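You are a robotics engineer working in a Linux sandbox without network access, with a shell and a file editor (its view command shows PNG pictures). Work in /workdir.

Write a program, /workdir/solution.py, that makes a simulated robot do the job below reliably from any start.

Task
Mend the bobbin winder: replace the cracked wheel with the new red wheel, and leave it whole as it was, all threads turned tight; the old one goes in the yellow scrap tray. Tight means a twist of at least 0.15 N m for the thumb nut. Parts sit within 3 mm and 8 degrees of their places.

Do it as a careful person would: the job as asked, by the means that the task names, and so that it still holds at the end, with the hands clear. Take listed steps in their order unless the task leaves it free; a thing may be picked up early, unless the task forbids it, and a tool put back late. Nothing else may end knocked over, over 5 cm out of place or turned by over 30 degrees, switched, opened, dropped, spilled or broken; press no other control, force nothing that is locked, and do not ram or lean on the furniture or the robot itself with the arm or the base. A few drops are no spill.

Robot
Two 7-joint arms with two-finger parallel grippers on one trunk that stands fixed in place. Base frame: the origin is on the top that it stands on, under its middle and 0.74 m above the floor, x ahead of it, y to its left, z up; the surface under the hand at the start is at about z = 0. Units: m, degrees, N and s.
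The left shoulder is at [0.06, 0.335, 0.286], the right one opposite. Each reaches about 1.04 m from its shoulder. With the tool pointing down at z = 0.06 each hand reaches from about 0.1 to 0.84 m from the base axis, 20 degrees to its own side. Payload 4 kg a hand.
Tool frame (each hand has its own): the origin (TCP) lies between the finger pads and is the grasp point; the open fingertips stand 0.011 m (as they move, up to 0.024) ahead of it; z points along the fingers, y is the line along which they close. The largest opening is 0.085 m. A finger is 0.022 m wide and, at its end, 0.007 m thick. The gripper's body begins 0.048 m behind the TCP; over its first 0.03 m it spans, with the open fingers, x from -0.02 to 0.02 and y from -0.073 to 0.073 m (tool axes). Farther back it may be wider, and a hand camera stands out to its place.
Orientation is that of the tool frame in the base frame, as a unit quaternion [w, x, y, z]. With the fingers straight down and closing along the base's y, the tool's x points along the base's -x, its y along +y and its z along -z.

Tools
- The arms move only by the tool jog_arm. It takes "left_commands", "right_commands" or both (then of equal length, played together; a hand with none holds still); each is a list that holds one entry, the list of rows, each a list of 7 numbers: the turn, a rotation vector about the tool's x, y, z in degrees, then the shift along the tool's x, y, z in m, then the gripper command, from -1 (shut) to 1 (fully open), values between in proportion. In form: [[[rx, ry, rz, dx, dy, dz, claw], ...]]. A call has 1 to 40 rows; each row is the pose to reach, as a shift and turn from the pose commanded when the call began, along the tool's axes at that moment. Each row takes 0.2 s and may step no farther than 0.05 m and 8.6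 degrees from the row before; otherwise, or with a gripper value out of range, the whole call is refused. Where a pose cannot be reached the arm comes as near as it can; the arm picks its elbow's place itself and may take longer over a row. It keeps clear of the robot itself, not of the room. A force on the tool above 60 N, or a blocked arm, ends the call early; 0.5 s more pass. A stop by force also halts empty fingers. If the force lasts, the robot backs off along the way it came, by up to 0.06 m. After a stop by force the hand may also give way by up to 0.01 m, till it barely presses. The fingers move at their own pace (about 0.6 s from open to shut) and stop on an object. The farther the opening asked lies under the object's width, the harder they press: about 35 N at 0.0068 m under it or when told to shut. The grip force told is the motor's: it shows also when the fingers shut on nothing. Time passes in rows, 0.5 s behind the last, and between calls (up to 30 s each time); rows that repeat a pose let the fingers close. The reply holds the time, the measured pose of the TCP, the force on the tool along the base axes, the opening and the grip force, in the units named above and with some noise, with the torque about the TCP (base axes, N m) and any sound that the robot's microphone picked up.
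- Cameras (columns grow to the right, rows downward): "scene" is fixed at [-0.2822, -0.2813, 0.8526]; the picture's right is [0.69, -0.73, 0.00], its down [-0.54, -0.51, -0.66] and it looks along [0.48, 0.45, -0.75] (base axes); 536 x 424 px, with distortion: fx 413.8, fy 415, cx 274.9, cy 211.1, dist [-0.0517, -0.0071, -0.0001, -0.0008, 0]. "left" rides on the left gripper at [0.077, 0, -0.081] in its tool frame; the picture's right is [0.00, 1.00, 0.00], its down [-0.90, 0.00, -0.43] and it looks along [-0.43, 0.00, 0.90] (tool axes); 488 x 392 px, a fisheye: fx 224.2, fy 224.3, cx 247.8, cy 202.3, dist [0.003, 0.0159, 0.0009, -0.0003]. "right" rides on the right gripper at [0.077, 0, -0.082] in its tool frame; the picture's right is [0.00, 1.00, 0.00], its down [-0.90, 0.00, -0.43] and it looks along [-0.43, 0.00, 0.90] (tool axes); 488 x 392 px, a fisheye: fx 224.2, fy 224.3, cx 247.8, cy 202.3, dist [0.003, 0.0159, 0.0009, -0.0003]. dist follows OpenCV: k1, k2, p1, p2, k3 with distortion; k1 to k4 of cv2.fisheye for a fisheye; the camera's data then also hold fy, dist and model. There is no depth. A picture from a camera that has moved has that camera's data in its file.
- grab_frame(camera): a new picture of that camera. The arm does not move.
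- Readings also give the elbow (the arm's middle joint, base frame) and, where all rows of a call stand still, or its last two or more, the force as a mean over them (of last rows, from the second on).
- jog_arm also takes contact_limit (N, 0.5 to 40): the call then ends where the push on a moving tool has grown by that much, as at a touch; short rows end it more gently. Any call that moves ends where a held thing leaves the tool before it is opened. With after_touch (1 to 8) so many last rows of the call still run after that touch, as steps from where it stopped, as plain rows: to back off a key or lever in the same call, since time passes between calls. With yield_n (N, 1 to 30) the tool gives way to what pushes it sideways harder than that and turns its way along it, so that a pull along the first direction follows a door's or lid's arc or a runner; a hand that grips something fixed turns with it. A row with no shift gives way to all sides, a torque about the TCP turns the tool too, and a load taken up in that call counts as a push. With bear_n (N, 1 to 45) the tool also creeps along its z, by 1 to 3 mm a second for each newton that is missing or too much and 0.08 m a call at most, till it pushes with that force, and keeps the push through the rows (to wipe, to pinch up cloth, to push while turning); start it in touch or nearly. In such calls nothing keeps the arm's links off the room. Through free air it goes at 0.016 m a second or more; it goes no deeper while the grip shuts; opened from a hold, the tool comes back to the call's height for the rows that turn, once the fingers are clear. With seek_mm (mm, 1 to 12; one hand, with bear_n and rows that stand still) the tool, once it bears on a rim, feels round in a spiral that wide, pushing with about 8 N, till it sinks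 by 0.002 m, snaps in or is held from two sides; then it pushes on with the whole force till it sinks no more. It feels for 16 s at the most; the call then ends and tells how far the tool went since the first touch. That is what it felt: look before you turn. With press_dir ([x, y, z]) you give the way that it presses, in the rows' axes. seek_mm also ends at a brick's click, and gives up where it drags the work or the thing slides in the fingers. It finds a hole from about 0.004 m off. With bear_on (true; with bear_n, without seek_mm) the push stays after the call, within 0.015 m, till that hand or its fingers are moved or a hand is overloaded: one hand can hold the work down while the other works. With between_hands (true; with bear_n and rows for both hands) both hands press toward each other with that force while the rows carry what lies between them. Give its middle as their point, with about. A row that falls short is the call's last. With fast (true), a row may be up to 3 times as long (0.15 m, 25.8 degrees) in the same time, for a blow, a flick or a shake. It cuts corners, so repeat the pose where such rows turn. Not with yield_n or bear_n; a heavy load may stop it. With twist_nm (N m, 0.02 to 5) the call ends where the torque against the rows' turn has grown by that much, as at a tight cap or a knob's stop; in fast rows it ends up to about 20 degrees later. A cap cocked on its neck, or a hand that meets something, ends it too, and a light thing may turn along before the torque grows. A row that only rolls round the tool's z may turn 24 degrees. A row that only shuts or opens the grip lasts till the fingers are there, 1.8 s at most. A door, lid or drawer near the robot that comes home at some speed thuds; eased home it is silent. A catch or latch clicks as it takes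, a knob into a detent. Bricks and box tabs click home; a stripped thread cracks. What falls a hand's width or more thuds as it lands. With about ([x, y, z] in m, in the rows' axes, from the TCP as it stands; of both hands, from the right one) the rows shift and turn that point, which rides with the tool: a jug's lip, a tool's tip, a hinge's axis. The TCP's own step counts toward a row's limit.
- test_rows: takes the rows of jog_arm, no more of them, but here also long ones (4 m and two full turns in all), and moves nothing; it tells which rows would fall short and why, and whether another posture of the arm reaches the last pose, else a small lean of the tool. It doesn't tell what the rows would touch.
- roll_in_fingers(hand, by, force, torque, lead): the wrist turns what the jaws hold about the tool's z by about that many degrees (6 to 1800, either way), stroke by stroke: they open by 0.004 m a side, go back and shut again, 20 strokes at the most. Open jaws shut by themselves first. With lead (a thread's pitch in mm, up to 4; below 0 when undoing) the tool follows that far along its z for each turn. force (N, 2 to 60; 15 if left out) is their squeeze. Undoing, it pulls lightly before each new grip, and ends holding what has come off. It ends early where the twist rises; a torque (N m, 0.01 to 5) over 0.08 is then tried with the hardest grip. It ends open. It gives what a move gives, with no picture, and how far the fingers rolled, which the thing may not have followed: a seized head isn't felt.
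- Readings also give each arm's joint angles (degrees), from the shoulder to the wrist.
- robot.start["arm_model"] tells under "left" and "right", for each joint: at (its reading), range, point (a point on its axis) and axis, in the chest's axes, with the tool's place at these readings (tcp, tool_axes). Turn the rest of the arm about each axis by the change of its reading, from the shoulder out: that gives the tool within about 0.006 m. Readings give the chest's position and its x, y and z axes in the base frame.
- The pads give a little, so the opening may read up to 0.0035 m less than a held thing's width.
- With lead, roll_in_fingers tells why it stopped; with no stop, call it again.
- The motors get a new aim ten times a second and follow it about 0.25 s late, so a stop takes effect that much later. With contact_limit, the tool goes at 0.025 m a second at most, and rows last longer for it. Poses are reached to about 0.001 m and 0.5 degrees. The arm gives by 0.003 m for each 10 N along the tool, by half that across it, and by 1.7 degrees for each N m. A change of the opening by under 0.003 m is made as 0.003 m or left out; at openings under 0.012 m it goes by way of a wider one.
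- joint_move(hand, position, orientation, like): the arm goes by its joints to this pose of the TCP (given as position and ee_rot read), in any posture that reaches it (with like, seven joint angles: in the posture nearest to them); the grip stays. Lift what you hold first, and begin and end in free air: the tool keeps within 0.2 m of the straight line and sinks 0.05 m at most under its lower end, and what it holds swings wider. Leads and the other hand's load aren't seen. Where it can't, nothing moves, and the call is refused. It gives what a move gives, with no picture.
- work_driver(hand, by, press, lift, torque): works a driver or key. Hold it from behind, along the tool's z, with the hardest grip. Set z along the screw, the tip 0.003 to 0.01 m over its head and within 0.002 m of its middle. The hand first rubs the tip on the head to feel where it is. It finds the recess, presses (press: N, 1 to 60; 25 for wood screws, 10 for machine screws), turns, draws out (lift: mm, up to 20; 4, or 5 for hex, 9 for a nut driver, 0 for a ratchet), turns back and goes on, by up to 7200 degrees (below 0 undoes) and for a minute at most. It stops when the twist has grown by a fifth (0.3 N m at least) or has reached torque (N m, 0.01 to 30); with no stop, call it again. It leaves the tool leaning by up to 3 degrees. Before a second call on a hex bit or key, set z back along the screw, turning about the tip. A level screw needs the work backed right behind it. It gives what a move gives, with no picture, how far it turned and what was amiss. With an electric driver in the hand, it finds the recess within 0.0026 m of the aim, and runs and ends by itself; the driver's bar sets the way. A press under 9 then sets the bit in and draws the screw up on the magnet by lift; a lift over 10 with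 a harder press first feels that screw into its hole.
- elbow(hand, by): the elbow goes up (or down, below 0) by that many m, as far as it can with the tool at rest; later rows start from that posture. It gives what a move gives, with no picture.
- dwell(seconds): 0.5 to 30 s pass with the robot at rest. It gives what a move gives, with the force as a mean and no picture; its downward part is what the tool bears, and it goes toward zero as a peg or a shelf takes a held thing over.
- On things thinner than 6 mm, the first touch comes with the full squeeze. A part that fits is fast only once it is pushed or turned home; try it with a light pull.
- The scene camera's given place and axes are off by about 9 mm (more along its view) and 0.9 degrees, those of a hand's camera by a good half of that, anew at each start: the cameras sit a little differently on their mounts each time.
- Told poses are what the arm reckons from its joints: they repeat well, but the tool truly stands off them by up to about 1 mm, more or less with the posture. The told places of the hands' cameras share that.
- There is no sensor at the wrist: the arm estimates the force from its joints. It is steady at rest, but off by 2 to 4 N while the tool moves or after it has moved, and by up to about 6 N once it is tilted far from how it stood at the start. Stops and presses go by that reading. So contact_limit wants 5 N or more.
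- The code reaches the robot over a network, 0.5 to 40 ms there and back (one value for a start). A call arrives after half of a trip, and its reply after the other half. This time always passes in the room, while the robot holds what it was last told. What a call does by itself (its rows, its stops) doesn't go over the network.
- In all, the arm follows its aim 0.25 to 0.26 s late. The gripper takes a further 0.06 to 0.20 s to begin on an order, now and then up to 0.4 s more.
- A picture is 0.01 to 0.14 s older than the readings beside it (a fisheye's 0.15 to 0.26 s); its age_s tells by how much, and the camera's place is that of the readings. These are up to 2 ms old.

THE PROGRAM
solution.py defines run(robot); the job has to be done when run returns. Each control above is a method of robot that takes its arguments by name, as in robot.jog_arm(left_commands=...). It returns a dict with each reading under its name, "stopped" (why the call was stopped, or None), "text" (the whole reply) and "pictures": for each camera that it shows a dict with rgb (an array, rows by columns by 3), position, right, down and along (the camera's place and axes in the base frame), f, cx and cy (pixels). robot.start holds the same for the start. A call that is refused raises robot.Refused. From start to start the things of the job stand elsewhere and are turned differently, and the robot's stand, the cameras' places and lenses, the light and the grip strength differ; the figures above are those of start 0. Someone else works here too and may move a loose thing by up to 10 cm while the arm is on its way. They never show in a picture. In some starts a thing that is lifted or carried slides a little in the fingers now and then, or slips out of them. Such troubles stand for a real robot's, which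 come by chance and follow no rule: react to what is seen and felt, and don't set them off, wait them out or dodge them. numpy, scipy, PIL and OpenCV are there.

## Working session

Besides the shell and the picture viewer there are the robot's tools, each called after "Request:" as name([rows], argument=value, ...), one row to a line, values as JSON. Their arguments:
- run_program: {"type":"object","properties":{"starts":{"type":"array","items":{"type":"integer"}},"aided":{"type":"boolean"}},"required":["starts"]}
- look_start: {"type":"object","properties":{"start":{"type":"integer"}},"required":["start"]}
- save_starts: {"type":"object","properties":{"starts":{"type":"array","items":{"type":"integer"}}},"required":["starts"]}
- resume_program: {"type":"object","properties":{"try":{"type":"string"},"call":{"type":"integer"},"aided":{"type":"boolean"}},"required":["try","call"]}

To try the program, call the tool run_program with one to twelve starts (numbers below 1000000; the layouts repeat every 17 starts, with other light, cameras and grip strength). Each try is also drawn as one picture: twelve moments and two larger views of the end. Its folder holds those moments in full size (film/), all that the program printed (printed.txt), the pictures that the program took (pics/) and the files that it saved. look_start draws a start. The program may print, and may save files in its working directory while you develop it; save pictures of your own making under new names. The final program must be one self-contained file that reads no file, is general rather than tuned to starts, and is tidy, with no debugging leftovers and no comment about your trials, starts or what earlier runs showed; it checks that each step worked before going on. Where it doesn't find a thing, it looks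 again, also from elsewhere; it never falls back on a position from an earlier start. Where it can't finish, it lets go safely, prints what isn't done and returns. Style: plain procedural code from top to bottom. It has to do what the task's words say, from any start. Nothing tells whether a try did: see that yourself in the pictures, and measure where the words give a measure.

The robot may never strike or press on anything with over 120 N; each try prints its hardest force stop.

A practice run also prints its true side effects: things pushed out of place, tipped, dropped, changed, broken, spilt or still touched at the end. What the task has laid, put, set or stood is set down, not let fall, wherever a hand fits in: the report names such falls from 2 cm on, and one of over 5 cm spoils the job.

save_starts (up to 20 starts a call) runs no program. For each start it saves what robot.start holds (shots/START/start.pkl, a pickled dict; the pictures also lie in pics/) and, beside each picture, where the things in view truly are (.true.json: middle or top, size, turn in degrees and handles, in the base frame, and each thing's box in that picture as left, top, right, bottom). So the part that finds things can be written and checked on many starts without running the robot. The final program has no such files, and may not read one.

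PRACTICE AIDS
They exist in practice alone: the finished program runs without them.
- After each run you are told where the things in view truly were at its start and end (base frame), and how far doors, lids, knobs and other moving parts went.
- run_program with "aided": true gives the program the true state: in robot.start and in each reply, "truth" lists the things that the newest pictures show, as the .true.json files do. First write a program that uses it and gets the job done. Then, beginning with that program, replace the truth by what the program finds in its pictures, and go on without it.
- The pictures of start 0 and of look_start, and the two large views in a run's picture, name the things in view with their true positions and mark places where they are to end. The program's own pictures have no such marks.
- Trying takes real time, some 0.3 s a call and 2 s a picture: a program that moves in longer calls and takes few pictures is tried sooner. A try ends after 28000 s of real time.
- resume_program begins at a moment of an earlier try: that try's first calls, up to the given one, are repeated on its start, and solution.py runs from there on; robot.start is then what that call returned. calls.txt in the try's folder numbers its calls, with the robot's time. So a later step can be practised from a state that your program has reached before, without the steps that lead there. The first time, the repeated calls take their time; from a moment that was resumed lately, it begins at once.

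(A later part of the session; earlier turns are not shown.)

```bash
cd /workdir && ls && wc -l src/*.py && cat build.sh && cat src/s1_head.py src/s2_vision.py
```

```text
body.py
build.sh
cam.py
col.py
dev.py
lay.py
lib0.py
mont.py
pics
runs
shots
show.sh
solution.py
src
start0
t1.py
t2.py
t3.py
t4.py
v
   91 src/dbg.py
   14 src/s1_head.py
  212 src/s2_vision.py
  335 src/s3_motion.py
  686 src/s4_job.py
 1338 total
#!/bin/bash
cd /workdir/src; cat s1_head.py s2_vision.py s3_motion.py s4_job.py > ../solution.py
[ "$1" = final ] || cat dbg.py >> ../solution.py
cd ..; python3 -c "compile(open('solution.py').read(),'s','exec')" && wc -l solution.py
"""Mend the bobbin winder: strip it, swap the cracked wheel for the red one, and rebuild it.

Lengths are in metres and angles in degrees, in the base frame. The place of a thing is
(x, y, z of its underside, yaw). The pose of a hand is (x, y, z of the TCP, yaw, pitch): yaw is
the heading of the tool's x axis, and with pitch 0 the fingers point straight down.
"""
import itertools
from types import SimpleNamespace

import cv2
import numpy as np
from scipy.optimize import least_squares
from scipy.spatial.transform import Rotation

# ---------------------------------------------------------------- plane geometry

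def wrap(angle):
    return (angle + 180) % 360 - 180


def heading(angle):
    return np.stack([np.cos(np.radians(angle)), np.sin(np.radians(angle))], -1)


def bearing(vector):
    return np.degrees(np.arctan2(vector[1], vector[0]))


def apart(a, b):
    return float(np.hypot(a[0] - b[0], a[1] - b[1]))


def placed(places, points):
    """Points given in a thing's own frame, in the base frame, for one place or a list of them."""
    x, y, z, yaw = np.moveaxis(np.asarray(places)[..., None, :4], -1, 0)
    c, s = np.cos(np.radians(yaw)), np.sin(np.radians(yaw))
    u, v, w = np.asarray(points, x.dtype).T
    return np.stack([x + c * u - s * v, y + s * u + c * v, z + w], -1)


def grid(*ticks):
    return np.stack(np.meshgrid(*ticks, indexing="ij"), -1).reshape(-1, len(ticks))


# ---------------------------------------------------------------- what the things look like

WOOD, RED, TEAL, YELLOW, PALE, DARK = range(6)


def circle(radius, z, count=16, at=(0, 0)):
    """Rows of point, outward normal and the widest probe that still fits the outline."""
    normals = heading(np.arange(count) * 360 / count)
    return np.array([[*(at + radius * n), z, *n, 0, 0.7 * radius] for n in normals])


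def oblong(half_x, half_y, z, count_x, count_y):
    span = 0.5 * min(half_x, half_y)
    along = lambda half, count: (np.arange(count) + 0.5) * 2 * half / count - half
    return np.array(
        [[x, s * half_y, z, 0, s, 0, span] for x in along(half_x, count_x) for s in (-1, 1)]
        + [[s * half_x, y, z, s, 0, 0, span] for y in along(half_y, count_y) for s in (-1, 1)])


def template(edges, colours, feet=()):
    """Edges are (outline, weight); feet are edges that show only on the side that faces the
    camera; colours are (points, colour, weight)."""
    outlines = [(rows, weight, False) for rows, weight in edges]
    outlines += [(rows, weight, True) for rows, weight in feet]
    rows = np.vstack([rows for rows, _, _ in outlines])
    return SimpleNamespace(
        points=rows[:, :3], normals=rows[:, 3:6], spans=rows[:, 6],
        weights=np.concatenate([np.full(len(r), weight / len(r)) for r, weight, _ in outlines]),
        is_foot=np.concatenate([np.full(len(r), foot) for r, _, foot in outlines]),
        colours=[(points[:, :3], colour, weight) for points, colour, weight in colours],
        radius=np.hypot(rows[:, 0], rows[:, 1]).max())


def disc(radius, height, bore, chamfer=0.0, colours=(), rings=()):
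    edges = [(circle(radius - chamfer, height, 24), 2), (circle(bore, height, 12), 1), *rings]
    return template(edges, colours, feet=[(circle(radius, 0, 24), 1)])


def among_wood(shape, surround):
    """The same template, for a search that also asks for bare table round the thing."""
    return SimpleNamespace(**{**vars(shape), "colours": [*shape.colours, (surround[:, :3], WOOD, 0.3)]})


def leaning(rows, foot):
    """Rows drawn on a flat sheet, stood up at 60 degrees on its edge y = -foot."""
    tilt = Rotation.from_euler("x", 60, degrees=True)
    points = tilt.apply(rows[:, :3] + [0, foot, 0])
    return np.column_stack([points, tilt.apply(rows[:, 3:6]), rows[:, 6]])


HANDLE_AT = (0, -0.0145)
COVER_HOLES = [(-0.09, 0.0038), (-0.029, 0.006), (0.016, 0.0125), (0.043, 0.0045), (0.09, 0.0038)]

BOBBIN = disc(0.0102, 0.011, 0.003)
NUT = disc(0.0132, 0.0145, 0.0024, 0.001)
OLD_WHEEL = disc(0.017, 0.012, 0.003, 0, [(circle(0.014, 0.012), DARK, 0.2)], [(circle(0.011, 0.012), 2)])
NEW_WHEEL = disc(0.017, 0.012, 0.003, 0, [(circle(0.014, 0.012), RED, 0.6)], [(circle(0.011, 0.012), 2)])
CRANK = template(
    [(circle(0.022, 0.0095, 32), 3), (circle(0.0047, 0.031, 12, HANDLE_AT), 0.7)],
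    [(circle(0.015, 0.01), DARK, 0.3), (circle(0.003, 0.031, 6, HANDLE_AT), YELLOW, 0.15)],
    feet=[(circle(0.022, 0, 32), 3)])
COVER = template(
    [(oblong(0.104, 0.022, 0.009, 24, 4), 3)]
    + [(circle(radius, 0.009, 12, (u, 0)), 0.7) for u, radius in COVER_HOLES],
    [(oblong(0.099, 0.017, 0.009, 12, 0), PALE, 0.3)])
WINDER = template(
    [(oblong(0.110, 0.035, 0.012, 8, 0), 1), (oblong(0.104, 0.022, 0.043, 8, 0), 1),
     (circle(0.022, 0.053, 12, (-0.029, 0)), 1.5), (circle(0.0125, 0.043, 8, (0.016, 0)), 0.5)],
    [(oblong(0.105, 0.029, 0.012, 8, 0), TEAL, 0.5), (oblong(0.105, 0.029, 0.012, 8, 0), WOOD, -0.4),
     (oblong(0.1, 0.015, 0.043, 8, 0), PALE, 0.4), (oblong(0.15, 0.065, 0, 6, 2), WOOD, 0.5),
     (circle(0.011, 0.056, 6, (-0.029, 0)), DARK, 0.2)])
TRAY = template(
    [(oblong(0.055, 0.045, 0.025, 6, 5), 1)],
    [(oblong(0.048, 0.038, 0.02, 4, 3), YELLOW, 0.7), (oblong(0.068, 0.058, 0.02, 4, 3), YELLOW, -0.7)])
LEAFLET = template(
    [(leaning(oblong(0.21, 0.148, 0, 10, 7), 0.148), 1)],
    [(leaning(oblong(0.195, 0.133, 0, 8, 6), 0.148), PALE, 0.7),
     (leaning(oblong(0.23, 0.168, 0, 8, 6), 0.148), PALE, -0.7)])


# ---------------------------------------------------------------- finding things in pictures

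def ramp(value, low, high):
    return np.clip((value - low) / (high - low), 0, 1)


def project(view, points):
    """Fisheye pixel columns and rows of base-frame points."""
    rays = (points - view.position).astype(np.float32) @ view.axes.astype(np.float32)
    x, y, z = np.moveaxis(rays, -1, 0)
    side = np.sqrt(x * x + y * y) + np.float32(1e-9)
    angle = np.arctan2(side, z)
    scale = angle * np.polyval(view.lens, angle * angle) / side
    return view.cx + view.fx * scale * x, view.cy + view.fy * scale * y


def sample(view, image, points, outside=0.0):
    columns, rows = project(view, points)
    return cv2.remap(image, columns, rows, cv2.INTER_LINEAR, borderValue=(outside,) * 4)


def remounted(position, axes, mount):
    """A camera's place and axes, corrected by a shift and a turn in its own frame."""
    return position + axes @ mount[:3], axes @ Rotation.from_rotvec(mount[3:]).as_matrix()


def make_view(picture, mount):
    """A hand camera's picture with its pose and maps of the colours, told apart from the wood's."""
    told = (np.array(picture["position"]),
            np.column_stack([picture["right"], picture["down"], picture["along"]]))
    view = SimpleNamespace(
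        told=told, lens=np.float32([*picture["dist"][::-1], 1]), fx=float(picture["f"]),
        fy=float(picture["fy"]), cx=float(picture["cx"]), cy=float(picture["cy"]))
    view.position, view.axes = remounted(*told, mount)
    rgb = cv2.GaussianBlur(np.float32(picture["rgb"]), (0, 0), 0.7)
    view.shades = np.log(rgb + 25)
    red, green, blue = np.moveaxis(np.log(rgb + 12), -1, 0)
    tints = np.dstack([red - green, green - blue, green])
    ticks = np.linspace(-0.2, 0.2, 25)
    below = sample(view, tints, (grid(ticks, ticks, [0]) + [*view.position[:2], 0])[None])[0]
    woody = np.all((below > [0.08, 0.28, 4.1]) & (below < [0.6, 1.1, 5.6]), axis=1)
    wood = np.median(below[woody], axis=0) if woody.sum() > 20 else [0.25, 0.45, 4.8]
    redder, yellower, lighter = np.moveaxis(tints - np.float32(wood), -1, 0)
    view.colours = {
        WOOD: ramp(abs(redder), 0.18, 0.1) * ramp(abs(yellower - 0.04), 0.26, 0.17)
        * ramp(lighter, -1.3, -1.0),
        RED: ramp(redder, 0.15, 0.35),
        TEAL: ramp(redder, -0.22, -0.35),
        YELLOW: ramp(yellower, 0.12, 0.3),
        PALE: ramp(yellower, -0.1, -0.2) * ramp(lighter, -0.6, -0.3),
        DARK: ramp(lighter, -0.4, -0.9)}
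    return view


def rate(view, shape, places, slack):
    """How well the picture shows the thing at each of the places, give or take the slack."""
    pixel = np.linalg.norm(view.position - places[:, :3].mean(axis=0)) / view.fx
    probes = shape.normals * np.minimum(max(0.6 * slack, pixel), shape.spans)[:, None]
    inner, outer = placed(places, shape.points - probes), placed(places, shape.points + probes)
    step = sample(view, view.shades, inner, np.nan) - sample(view, view.shades, outer, np.nan)
    contrast = np.nan_to_num(np.sqrt(np.einsum("ijk,ijk->ij", step, step)))
    facing = np.einsum("ijk,ijk->ij", outer - inner, view.position - outer) > 0
    weights = shape.weights * (facing | ~shape.is_foot)
    score = (weights * contrast / (contrast + 0.3)).sum(axis=1) / weights.sum(axis=1)
    for points, colour, weight in shape.colours:
        score += weight * sample(view, view.colours[colour], placed(places, points)).mean(axis=1)
    return score


def rate_all(views, shape, places, slack):
    batches = np.array_split(np.float32(places), len(places) // 4000 + 1)
    return np.concatenate([np.mean([rate(view, shape, batch, slack) for view in views], axis=0)
                           for batch in batches])


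def locate(views, shape, guess, reach, step, allowed=None):
    """The best place within reach (x, y, z, yaw) of the guess, and its score.

    The best few places of a grid, `step` apart, each climb uphill in ever finer steps.
    """
    guess, reach = np.array(guess, float), np.array(reach, float)
    steps = np.array([step, step, step, np.degrees(step / shape.radius)]) * (reach > 0)
    counts = [int(np.ceil(r / s)) if s else 0 for r, s in zip(reach, steps)]
    places = guess + grid(*[np.linspace(-r, r, 2 * n + 1) for r, n in zip(reach, counts)])
    if allowed:
        places = places[allowed(places)]
    if not len(places):
        return guess, 0.0
    places = places[np.argsort(-rate_all(views, shape, places, step))[:3000]]
    best = []
    while len(places) and len(best) < 24:
        best.append(places[0])
        places = places[np.any(abs(places - places[0]) > 1.5 * steps, axis=1)]
    best, moves = np.array(best), grid(*[(0, -1, 1) if s else (0,) for s in steps])
    for shrink in np.repeat(0.5 ** np.arange(1, 6), 2):
        trials = best[:, None] + moves * steps * shrink
        scores = rate_all(views, shape, trials.reshape(-1, 4), step * shrink).reshape(len(best), -1)
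        scores -= np.any(abs(trials - guess) > reach + steps, axis=-1)
        keep = np.argsort(-scores.max(axis=1))[:max(3, len(best) * 3 // 4)]
        best = trials[keep, scores[keep].argmax(axis=1)]
    return best[0], float(scores.max())
```

```bash
cd /workdir && cat src/s3_motion.py src/dbg.py
```

```text
# ---------------------------------------------------------------- the parts

def part(shape, seen, width, height, seat, engages, length=0.0, grip=0, turns=0):
    """A part's template and the score at which it counts as seen; its width in the jaws and its
    height; its seat (along the winder, height) and how far it slides onto its pin there; the yaw
    of its grip against the winder's; and how far round its yaw has to be looked for."""
    half = width / 2
    rim = oblong(length / 2, half, 0, 9, 2) if length else circle(half, 0, 8)
    around = oblong(length / 2 + 0.01, half + 0.012, 0, 9, 1) if length else circle(1.3 * half + 0.008, 0)
    return SimpleNamespace(
        shape=shape, loose=among_wood(shape, around), seen=seen, rim=rim[:, :3], width=width,
        height=height, seat=seat, engages=engages, length=length, grip=grip, turns=turns)


PARTS = {
    "bobbin": part(BOBBIN, 0.3, 0.020, 0.012, (0.043, 0.044), 0.013),
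    "crank": part(CRANK, 0.6, 0.040, 0.032, (-0.029, 0.044), 0.010, grip=90, turns=180),
    "first nut": part(NUT, 0.3, 0.026, 0.015, (-0.090, 0.043), 0.009),
    "second nut": part(NUT, 0.3, 0.026, 0.015, (0.090, 0.043), 0.009),
    "cover": part(COVER, 0.45, 0.044, 0.009, (0.0, 0.034), 0.023, length=0.208, turns=180),
    "cracked wheel": part(OLD_WHEEL, 0.45, 0.034, 0.012, (0.016, 0.014), 0.012),
    "red wheel": part(NEW_WHEEL, 0.7, 0.034, 0.012, (0.016, 0.014), 0.012)}
NUTS = ("first nut", "second nut")
TRAY_FLOOR = 0.004
THREAD_PITCH = 0.001
THREAD_LENGTH = 0.006


class Setback(Exception):
    """A step has gone wrong and may be tried again."""


class Stuck(Exception):
    """The job cannot go on."""


# ---------------------------------------------------------------- room to move

SHOULDERS = {"left": np.array([0.06, 0.333, 0.286]), "right": np.array([0.06, -0.333, 0.286])}
UPPER_ARM, FOREARM, WRIST_TO_TCP = 0.42, 0.314, 0.31
WIDE_OPEN = 0.085
HIGH = 0.37


def block(place, x, y, half_x, half_y, rounding, top):
    return [*placed(place, [[x, y, 0]])[0, :2], place[3], half_x, half_y, rounding, place[2] + top]


def blocks_of(name, place):
    """A thing as upright boxes with rounded corners."""
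    if name == "winder":
        pins = [(-0.09, 0.008, 0.034), (0.09, 0.008, 0.034), (-0.09, 0.003, 0.052), (0.09, 0.003, 0.052),
                (-0.029, 0.028, 0.026), (-0.029, 0.005, 0.054), (0.043, 0.009, 0.026), (0.043, 0.003, 0.057)]
        return [block(place, 0, 0, 0.11, 0.035, 0, 0.012), block(place, 0, 0, 0.127, 0.008, 0, 0.006),
                *[block(place, u, 0, 0, 0, radius, top) for u, radius, top in pins]]
    if name == "tray":
        return [block(place, 0, 0, 0.055, 0.045, 0, TRAY_FLOOR),
                *[block(place, s * 0.0535, 0, 0.0015, 0.045, 0, 0.025) for s in (-1, 1)],
                *[block(place, 0, s * 0.0435, 0.055, 0.0015, 0, 0.025) for s in (-1, 1)]]
    if name == "leaflet":
        return [block(place, 0, (0.2 + front) / 2, 0.215, (0.2 - front) / 2, 0, min(0.27, 1.73 * front + 0.03))
                for front in np.arange(0, 0.15, 0.02)]
    thing = PARTS[name]
    if thing.length:
        return [block(place, 0, 0, thing.length / 2, thing.width / 2, 0, thing.height)]
    return [block(place, 0, 0, 0, 0, thing.width / 2, thing.height)]


def obstacles(job, skip=()):
    robot = [[*shoulder[:2], 0, 0, 0, 0.055, 0.7] for shoulder in SHOULDERS.values()]
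    mast = [[-0.005, 0, 0, 0, 0, 0.05, 0.9]]
    return np.array(robot + mast + [row for name, place in job.places.items() if name not in skip
                                    for row in blocks_of(name, place)])


def beside(points, blocks):
    """Level distance of each point from each block; below zero inside."""
    x, y = points[..., None, 0] - blocks[:, 0], points[..., None, 1] - blocks[:, 1]
    c, s = heading(blocks[:, 2]).T
    u, v = abs(c * x + s * y) - blocks[:, 3], abs(c * y - s * x) - blocks[:, 4]
    return np.hypot(np.maximum(u, 0), np.maximum(v, 0)) + np.minimum(np.maximum(u, v), 0) - blocks[:, 5]


def surface_under(points, blocks):
    return np.max(np.where(beside(points, blocks) < 0, blocks[:, 6], 0), axis=-1)


def tool_axes(poses):
    (cy, sy), (cp, sp) = np.moveaxis(heading(poses[..., 3]), -1, 0), np.moveaxis(heading(poses[..., 4]), -1, 0)
    x, z = np.stack([cp * cy, cp * sy, sp], -1), np.stack([sp * cy, sp * sy, -cp], -1)
    return np.stack([x, np.cross(z, x), z], -1)


def tips_ahead(opening):
    return np.interp(opening, [0.026, 0.044, 0.06, WIDE_OPEN], [0.0242, 0.0224, 0.0195, 0.0112])


def hand_balls(arm, opening):
    """The hand and its load as balls (x, y, z, radius) in the tool frame."""
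    half, tip = opening / 2, tips_ahead(opening)
    finger = [(0.007, half + 0.004, tip - 0.004, 0.004), (-0.007, half + 0.004, tip - 0.004, 0.004),
              (0, half + 0.005, tip - 0.02, 0.011), (0, half + 0.012, tip - 0.045, 0.018),
              (0, 0.046, -0.065, 0.028)]
    balls = [(x, s * y, z, radius) for x, y, z, radius in finger for s in (-1, 1)]
    balls += [(0.08, 0, -0.09, 0.028)] + [(0, 0, z, 0.047) for z in (-0.11, -0.17, -0.24, -0.31)]
    if arm.load:
        rim = placed([0.0, 0, 0, arm.load.turn], PARTS[arm.load.name].rim) * [1, -1, -1]
        balls += [(*point, 0) for point in rim + arm.load.offset - [0, 0, 0.005]]
    return np.array(balls)


def clearance(poses, balls, blocks):
    gaps = []
    for batch in np.array_split(poses, len(poses) // 500 + 1):
        points = batch[:, None, :3] + balls[:, :3] @ tool_axes(batch).transpose(0, 2, 1)
        side, over = beside(points, blocks), points[..., 2:] - blocks[:, 6]
        gap = np.where((side > 0) & (over > 0), np.hypot(side, over), np.maximum(side, over))
        gaps.append((gap.min(axis=2) - balls[:, 3]).min(axis=1))
    return np.concatenate(gaps)


def wrists(arm, poses):
    return poses[..., :3] - WRIST_TO_TCP * tool_axes(poses)[..., 2] - arm.shoulder


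def wrist_turn(arm, poses):
    """The hand's yaw against the line from its shoulder: about the angle of the last joint."""
    return wrap(poses[..., 3] - bearing(wrists(arm, poses).T))


def in_reach(arm, poses):
    """Whether the arm can take the poses without leaning its upper arm backward."""
    wrist = wrists(arm, poses)
    span = np.linalg.norm(wrist, axis=-1)
    bend = np.arccos(np.clip((UPPER_ARM ** 2 + span ** 2 - FOREARM ** 2) / (2 * UPPER_ARM * span), -1, 1))
    rise = np.degrees(np.arcsin(wrist[..., 2] / span) + bend)
    return (span > 0.25) & (span < 0.722) & (rise < 88) & (abs(wrist_turn(arm, poses)) < 160)


# ---------------------------------------------------------------- moving a hand

def make_arm(robot, name):
    arm = SimpleNamespace(robot=robot, name=name, shoulder=SHOULDERS[name], opening=WIDE_OPEN,
                          load=None, mount=np.zeros(6), calibrated=False)
    take_reading(arm, robot.start, 1)
    return arm


def take_reading(arm, reply, trust):
    """Note the measured pose, and draw the reckoned commanded pose that much toward it."""
    w, x, y, z = reply[arm.name + "_ee_rot"]
    arm.position, arm.rotation = np.array(reply[arm.name + "_position"]), Rotation.from_quat([x, y, z, w])
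    arm.width = reply[arm.name + "_gripper_width"]
    if trust == 1:
        arm.aim = arm.position, arm.rotation
    elif trust:
        shift, turn = arm.position - arm.aim[0], (arm.rotation * arm.aim[1].inv()).as_rotvec()
        trust = 1 if np.linalg.norm(shift) > 0.0018 or np.linalg.norm(turn) > 0.02 else trust
        arm.aim = arm.aim[0] + trust * shift, Rotation.from_rotvec(trust * turn) * arm.aim[1]


def pose_of(position, rotation):
    axes = rotation.as_matrix()
    return np.array([*position, bearing(axes[:, 1]) + 90, np.degrees(np.arcsin(axes[2, 0]))])


def measured(arm):
    return pose_of(arm.position, arm.rotation)


def raised(pose, by):
    return pose + np.array([0, 0, by, 0, 0])


def at_height(pose, z):
    return np.array([pose[0], pose[1], z, pose[3], pose[4]])


def hover(poses):
    """The poses from which the hand looks down and then descends to the given ones."""
    above = np.array(poses)
    above[..., 2] = np.maximum(0.09, above[..., 2] + 0.05)
    return above


def path(arm, corners, step=0.03, turn=8.0):
    """Rows' poses through the corners, turning the wrist the way that its joint allows."""
    corners = np.array(corners)
    corners[:, 3] = bearing(wrists(arm, corners).T) + wrist_turn(arm, corners)
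    poses = []
    for start, end in zip(corners, corners[1:]):
        change = end - start
        count = np.ceil(max(np.linalg.norm(change[:3]) / step, np.linalg.norm(change[3:]) / turn, 1e-6))
        poses += [start + change * (i + 1) / count for i in range(int(count))]
    return np.array(poses)


def rows_for(arm, poses, opening):
    position, rotation = arm.aim
    turns = (rotation.inv() * Rotation.from_matrix(tool_axes(poses))).as_rotvec(degrees=True)
    shifts = rotation.inv().apply(poses[:, :3] - position)
    return np.column_stack([turns, shifts, np.full(len(poses), 2 * opening / WIDE_OPEN - 1)]).tolist()


def jog(arm, rows, trust, **options):
    reply = arm.robot.jog_arm(**{arm.name + "_commands": [rows]}, **options)
    position, rotation = arm.aim
    arm.aim = position + rotation.apply(rows[-1][3:6]), rotation * Rotation.from_rotvec(rows[-1][:3], degrees=True)
    cut_short = reply["stopped"] or "out of reach" in reply["text"] or "bear_n" in options
    take_reading(arm, reply, 1 if cut_short else trust)
    return reply["stopped"]


def still_rows(arm, count):
    return [[0.0] * 6 + [2 * arm.opening / WIDE_OPEN - 1]] * count


def follow(job, arm, poses, opening=None, free=True, **options):
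    """Set the grip, then run through the poses. Tells why the arm stopped early, if it did."""
    lead, stopped = 0, None
    if opening is not None and opening != arm.opening:
        arm.opening, lead = opening, 1
    while (len(poses) or lead) and not stopped:
        batch, poses = poses[:40 - lead], poses[40 - lead:]
        rows = still_rows(arm, lead) + (rows_for(arm, batch, arm.opening) if len(batch) else [])
        stopped, lead = jog(arm, rows, 0.4 if free else 0, **options), 0
        check_load(job, arm)
    return stopped


def check_load(job, arm):
    if arm.load and arm.width < PARTS[arm.load.name].width - 0.006:
        name, place = arm.load.name, load_place(arm)
        place[2] = surface_under(place[:2], obstacles(job))
        job.places[name], arm.load = place, None
        job.fallen.add(name)
        raise Setback(f"the {name} slipped out of the fingers")


def load_place(arm):
    return np.array([*(arm.position + arm.rotation.apply(arm.load.offset)), measured(arm)[3] + arm.load.turn])


def grip(job, arm, opening):
    follow(job, arm, [], opening, free=False)


def move(job, arm, corners, opening=None, step=0.03):
    """Go through the corners in free air and come to rest at the last."""
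    poses = path(arm, [pose_of(*arm.aim), *corners, corners[-1]], step)
    if follow(job, arm, poses, opening) or np.linalg.norm(arm.position - corners[-1][:3]) > 0.008:
        raise Setback(f"the {arm.name} hand did not get where it was sent")


def feel(job, arm, corner, end, limit, slow=0.0015):
    """Go to the corner and, slowly, on to the end, but stop at a touch. Tells if it touched."""
    poses = np.vstack([path(arm, [pose_of(*arm.aim), corner], 0.005), path(arm, [corner, end], slow)])
    return bool(follow(job, arm, poses, free=False, contact_limit=limit))


def routes(arm, start, goal):
    """Ways from one pose to another, the plainest first."""
    yield [goal]
    middle = (start + goal) / 2
    detours = [None] + [middle[:2] + far * heading(way) for far in (0.07, 0.15) for way in range(0, 360, 45)]
    lowest = max(start[2], goal[2])
    for z in [lowest] + [z for z in (0.125, 0.15, 0.2, HIGH - 0.03) if z > lowest]:
        up, down = at_height(start, z), at_height(goal, z)
        for detour in detours:
            vias = [] if detour is None else [np.array([*detour, *end[2:]]) for end in (up, down)]
            yield [up, *vias, down, goal]
        yield [up, np.array([*up[:3], *down[3:]]), down, goal]
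        yield [up, np.array([*down[:3], *up[3:]]), down, goal]


def find_route(job, arm, goal, opening):
    start, blocks = pose_of(*arm.aim), obstacles(job)
    balls = hand_balls(arm, PARTS[arm.load.name].width if arm.load else opening)
    needed = min(0.015, clearance(np.array([start, goal]), balls, blocks).min() - 0.002)
    for corners in routes(arm, start, goal):
        poses = path(arm, [start, *corners], 0.012)
        reached = in_reach(arm, poses)
        if reached[np.argmax(reached):].all() and clearance(poses, balls, blocks).min() >= needed:
            return corners
    return None


def travel(job, arm, goal, opening=None):
    corners = find_route(job, arm, goal, arm.opening if opening is None else opening)
    if corners is None:
        raise Setback(f"there is no clear way for the {arm.name} hand")
    move(job, arm, corners, opening, 0.022 if arm.load else 0.035)


def robot_agrees(arm, corners):
    poses = path(arm, [pose_of(*arm.aim), *corners], 0.2, 45)
    reply = arm.robot.test_rows(**{arm.name + "_commands": [rows_for(arm, poses, arm.opening)]})
    return "every row is in reach" in reply["text"]


def choose(job, arm, poses, costs, opening, skip=(), least=0.0, above=hover):
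    """The cheapest of the poses that has room and that the arm can get to from above, or None."""
    usable = in_reach(arm, poses) & in_reach(arm, above(poses))
    poses, costs = poses[usable], (costs + np.zeros(len(usable)))[usable]
    if not len(poses):
        return None
    balls, blocks = hand_balls(arm, opening), obstacles(job, skip)
    body = balls[balls[:, 3] > 0.015]
    room = np.minimum(clearance(poses, balls, blocks), clearance(above(poses), balls, blocks))
    costs = (costs - 60 * np.minimum(room, 0.012) - 40 * np.minimum(clearance(poses, body, blocks), 0.03)
             + (wrist_turn(arm, poses) / 130) ** 2 + abs(poses[:, 4]) / 15)
    poses = poses[room >= least][np.argsort(costs[room >= least])]
    for _ in range(30):
        if not len(poses):
            break
        best = poses[0]
        corners = find_route(job, arm, above(best), opening)
        if corners is not None and robot_agrees(arm, [*corners, best]):
            return best
        poses = poses[(np.hypot(*(poses[:, :2] - best[:2]).T) > 0.03) | (poses[:, 4] != best[4])
                      | (abs(wrap(poses[:, 3] - best[3])) > 20)]
    return None


def rise(job, arm):
    """Go straight up until the hand and its load are over everything on the table."""
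    here = pose_of(*arm.aim)
    if here[2] < 0.115:
        follow(job, arm, path(arm, [here, at_height(here, 0.12)], 0.01))


def go_home(job, arm):
    rise(job, arm)
    travel(job, arm, arm.home)



# ================= development logging (not part of the final program)
import time as _time, pickle as _pickle, traceback as _tb
_LOG = open('log.txt', 'w'); _T = SimpleNamespace(t=0.0, t0=_time.time(), truth=[], calls=0, job=None, pic=0, recs=[])
def _log(*a): print('%6.1f' % _T.t, *a, file=_LOG, flush=True)
def _f(p, k=4): return None if p is None else [round(float(x), k if i < 3 else 1) for i, x in enumerate(p)]
_NAMES = {'bobbin': 'orange bobbin', 'crank': 'crank wheel', 'first nut': 'thumb nut', 'second nut': 'thumb nut', 'cover': 'winder cover', 'tray': 'yellow scrap tray'}
def _true(name, near):
    c = [t for t in _T.truth if t['name'] == _NAMES.get(name, name)]
    if not c: return ''
    t = min(c, key=lambda t: apart(t['centre'], near))
    return 'TRUE %s z%s yaw %s tilt %s d=%s' % (t['centre'][:2], t['foot_top_z'], t['yaw'], t['tilt'], [round(1000 * (near[i] - t['centre'][i]), 1) for i in (0, 1)])
class _Spy:
    def __init__(s, r): s.r = r; s.start = r.start; s.Refused = r.Refused
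    def __getattr__(s, n):
        def call(**k):
            t0 = _time.time()
            try: r = getattr(s.r, n)(**k)
            except s.Refused as e:
                _log('REFUSED', n, e, {a: b for a, b in k.items()}); raise
            _T.calls += 1; _T.t = r.get('time_s', _T.t)
            if n == 'grab_frame':
                _T.truth = r.get('truth', []); _T.pic = _T.calls; _log('  pic', _T.calls, k['camera'])
                _T.recs.append(dict(call=_T.calls, camera=k['camera'], truth=_T.truth, pic={a: b for a, b in r['pictures'][k['camera']].items() if a != 'rgb'}))
            elif n == 'test_rows':
                if 'every row' not in r['text']: _log('  test:', r['text'].replace('\n', ' ')[:170])
            else:
                h = k.get('hand') or ('left' if 'left_commands' in k else 'right')
                w, x, y, z = r[h + '_ee_rot']; rows = k.get(h + '_commands', [[]])[0]
                extra = [l for l in r['text'].split('\n') if not l.startswith(('left_', 'right_', 'chest', 'time_s', 'stopped', 'mean force')) and 'elbow' not in l]
                _log('  #%d' % _T.calls, h[0], n[:3], len(rows), {a: b for a, b in k.items() if 'commands' not in a and a != 'hand'} or '', _f(pose_of(r[h + '_position'], Rotation.from_quat([x, y, z, w]))), 'w', r[h + '_gripper_width'], r[h + '_finger_force'], 'F', r[h + '_wrist_force'], 'el', _f(r[h + '_elbow'], 2), ('STOP ' + r['stopped'][:130]) if r['stopped'] else '', ' | '.join(extra)[:260])
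            return r
        return call
def _wrap(name, say):
    f = globals()[name]
    def g(*a, **k):
        t0 = _time.process_time()
        try: r = f(*a, **k)
        except (Setback, Stuck) as e:
            if not getattr(e, 'said', 0): _log('!!', type(e).__name__, e, 'in', name); e.said = 1
            raise
        m = say(r, *a, **k)
        if m: _log(name, m, 'cpu %.1f' % (_time.process_time() - t0) if _time.process_time() - t0 > 1 else '')
        return r
    globals()[name] = g
def _note(kind, name, **k):
    if _T.recs:
        arms = [a for a in (_T.job.worker, _T.job.helper) if a.name == _T.recs[-1]['camera']]
        _T.recs[-1].setdefault('uses', []).append(dict(kind=kind, name=name, mount=arms[0].mount, position=arms[0].position, quat=arms[0].rotation.as_quat(), places=dict(_T.job.places), **k))
_wrap('survey', lambda r, job: {n: _f(p) for n, p in job.places.items()})
_wrap('fit_mount', lambda r, *a: (np.round(r[0][:3] * 1000, 1), np.round(np.degrees(r[0][3:]), 2), _f(r[1]), round(r[1][3], 2)))
_wrap('search', lambda r, job, view, name, around, reach: _note('search', name, around=around, result=r) or (name, _f(r[0]), round(r[1], 2), _true(name, r[0])))
_wrap('sight', lambda r, view, name, place, reach: _note('sight', name, around=place, result=r) or (name, _f(r[0]), round(r[1], 2), 'moved', np.round((r[0][:2] - place[:2]) * 1000, 1), _true(name, r[0])))
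_wrap('choose', lambda r, job, arm, *a, **k: arm.name + ' ' + str(_f(r)))
_wrap('find_route', lambda r, *a: (r is None or len(r) > 1) and str(r and [_f(c, 3) for c in r]))
_wrap('push_home', lambda r, job, arm, pose, e: 'short %.1f side %s' % (r * 1000, np.round((arm.position - pose[:3])[:2] * 1000, 1)))
_wrap('stroke_middle', lambda r, job, arm, pose: 'rel %.0f' % wrap(r - pose[3] + wrist_turn(arm, pose)))
_wrap('lifts_off', lambda r, job, arm: '%s %s' % (r, job.threaded))
_wrap('twist_reaches', lambda r, job, arm, name, *a: (arm.robot.grab_frame(camera=arm.name) if _AIDED else 0, '%s %s %s' % (r, job.threaded, _true(name, job.seats[name])))[1])
for _n in ('pick', 'put_on', 'park', 'set_down', 'put_in_tray', 'start_thread', 'screw_down', 'unscrew', 'travel', 'move', 'follow', 'look_elsewhere', 'calibrate'): _wrap(_n, lambda *a, **k: None)
_check_hold = check_hold
def check_hold(arm):
    b, t = arm.load.offset.copy(), arm.load.turn
    _check_hold(arm); _note('hold', arm.load.name, before=b, turn=t, after=arm.load.offset)
    _log('check_hold', arm.load.name, np.round(b * 1000, 1), round(t, 1), '->', np.round(arm.load.offset * 1000, 1), round(arm.load.turn, 1), _true(arm.load.name, load_place(arm)))
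_hold = hold
def hold(job, arm, name, place, pitch):
    _hold(job, arm, name, place, pitch)
    if _AIDED and name in job.seated and name not in NUTS:
        keep = arm.load.offset, arm.load.turn
        check_hold(arm); _log('   seat by grip minus seat', np.round((load_place(arm) - place) * [1000, 1000, 1000, 1], 1))
        arm.load.offset, arm.load.turn = keep
_persist = persist
def persist(job, step, arguments):
    _T.job = job
    _log('=====', step.__name__, arguments, 'real %.0f' % (_time.time() - _T.t0))
    try: _persist(job, step, arguments)
    finally:
        _pickle.dump(_T.recs, open('recs.pkl', 'wb'))
    if step is get_ready:
        _log({n: _f(p) for n, p in job.places.items() if n not in job.seated}, 'reserved', _f(job.reserved[0][:3]))
        np.save('bare.npy', job.bare.astype(np.float16))
_run = run
def run(robot):
    global _AIDED
    _AIDED = 'truth' in robot.start
    try: _run(_Spy(robot))
    except Exception:
        _log(_tb.format_exc()); print(_tb.format_exc()[-600:])
    _log('end real %.0f' % (_time.time() - _T.t0))
```

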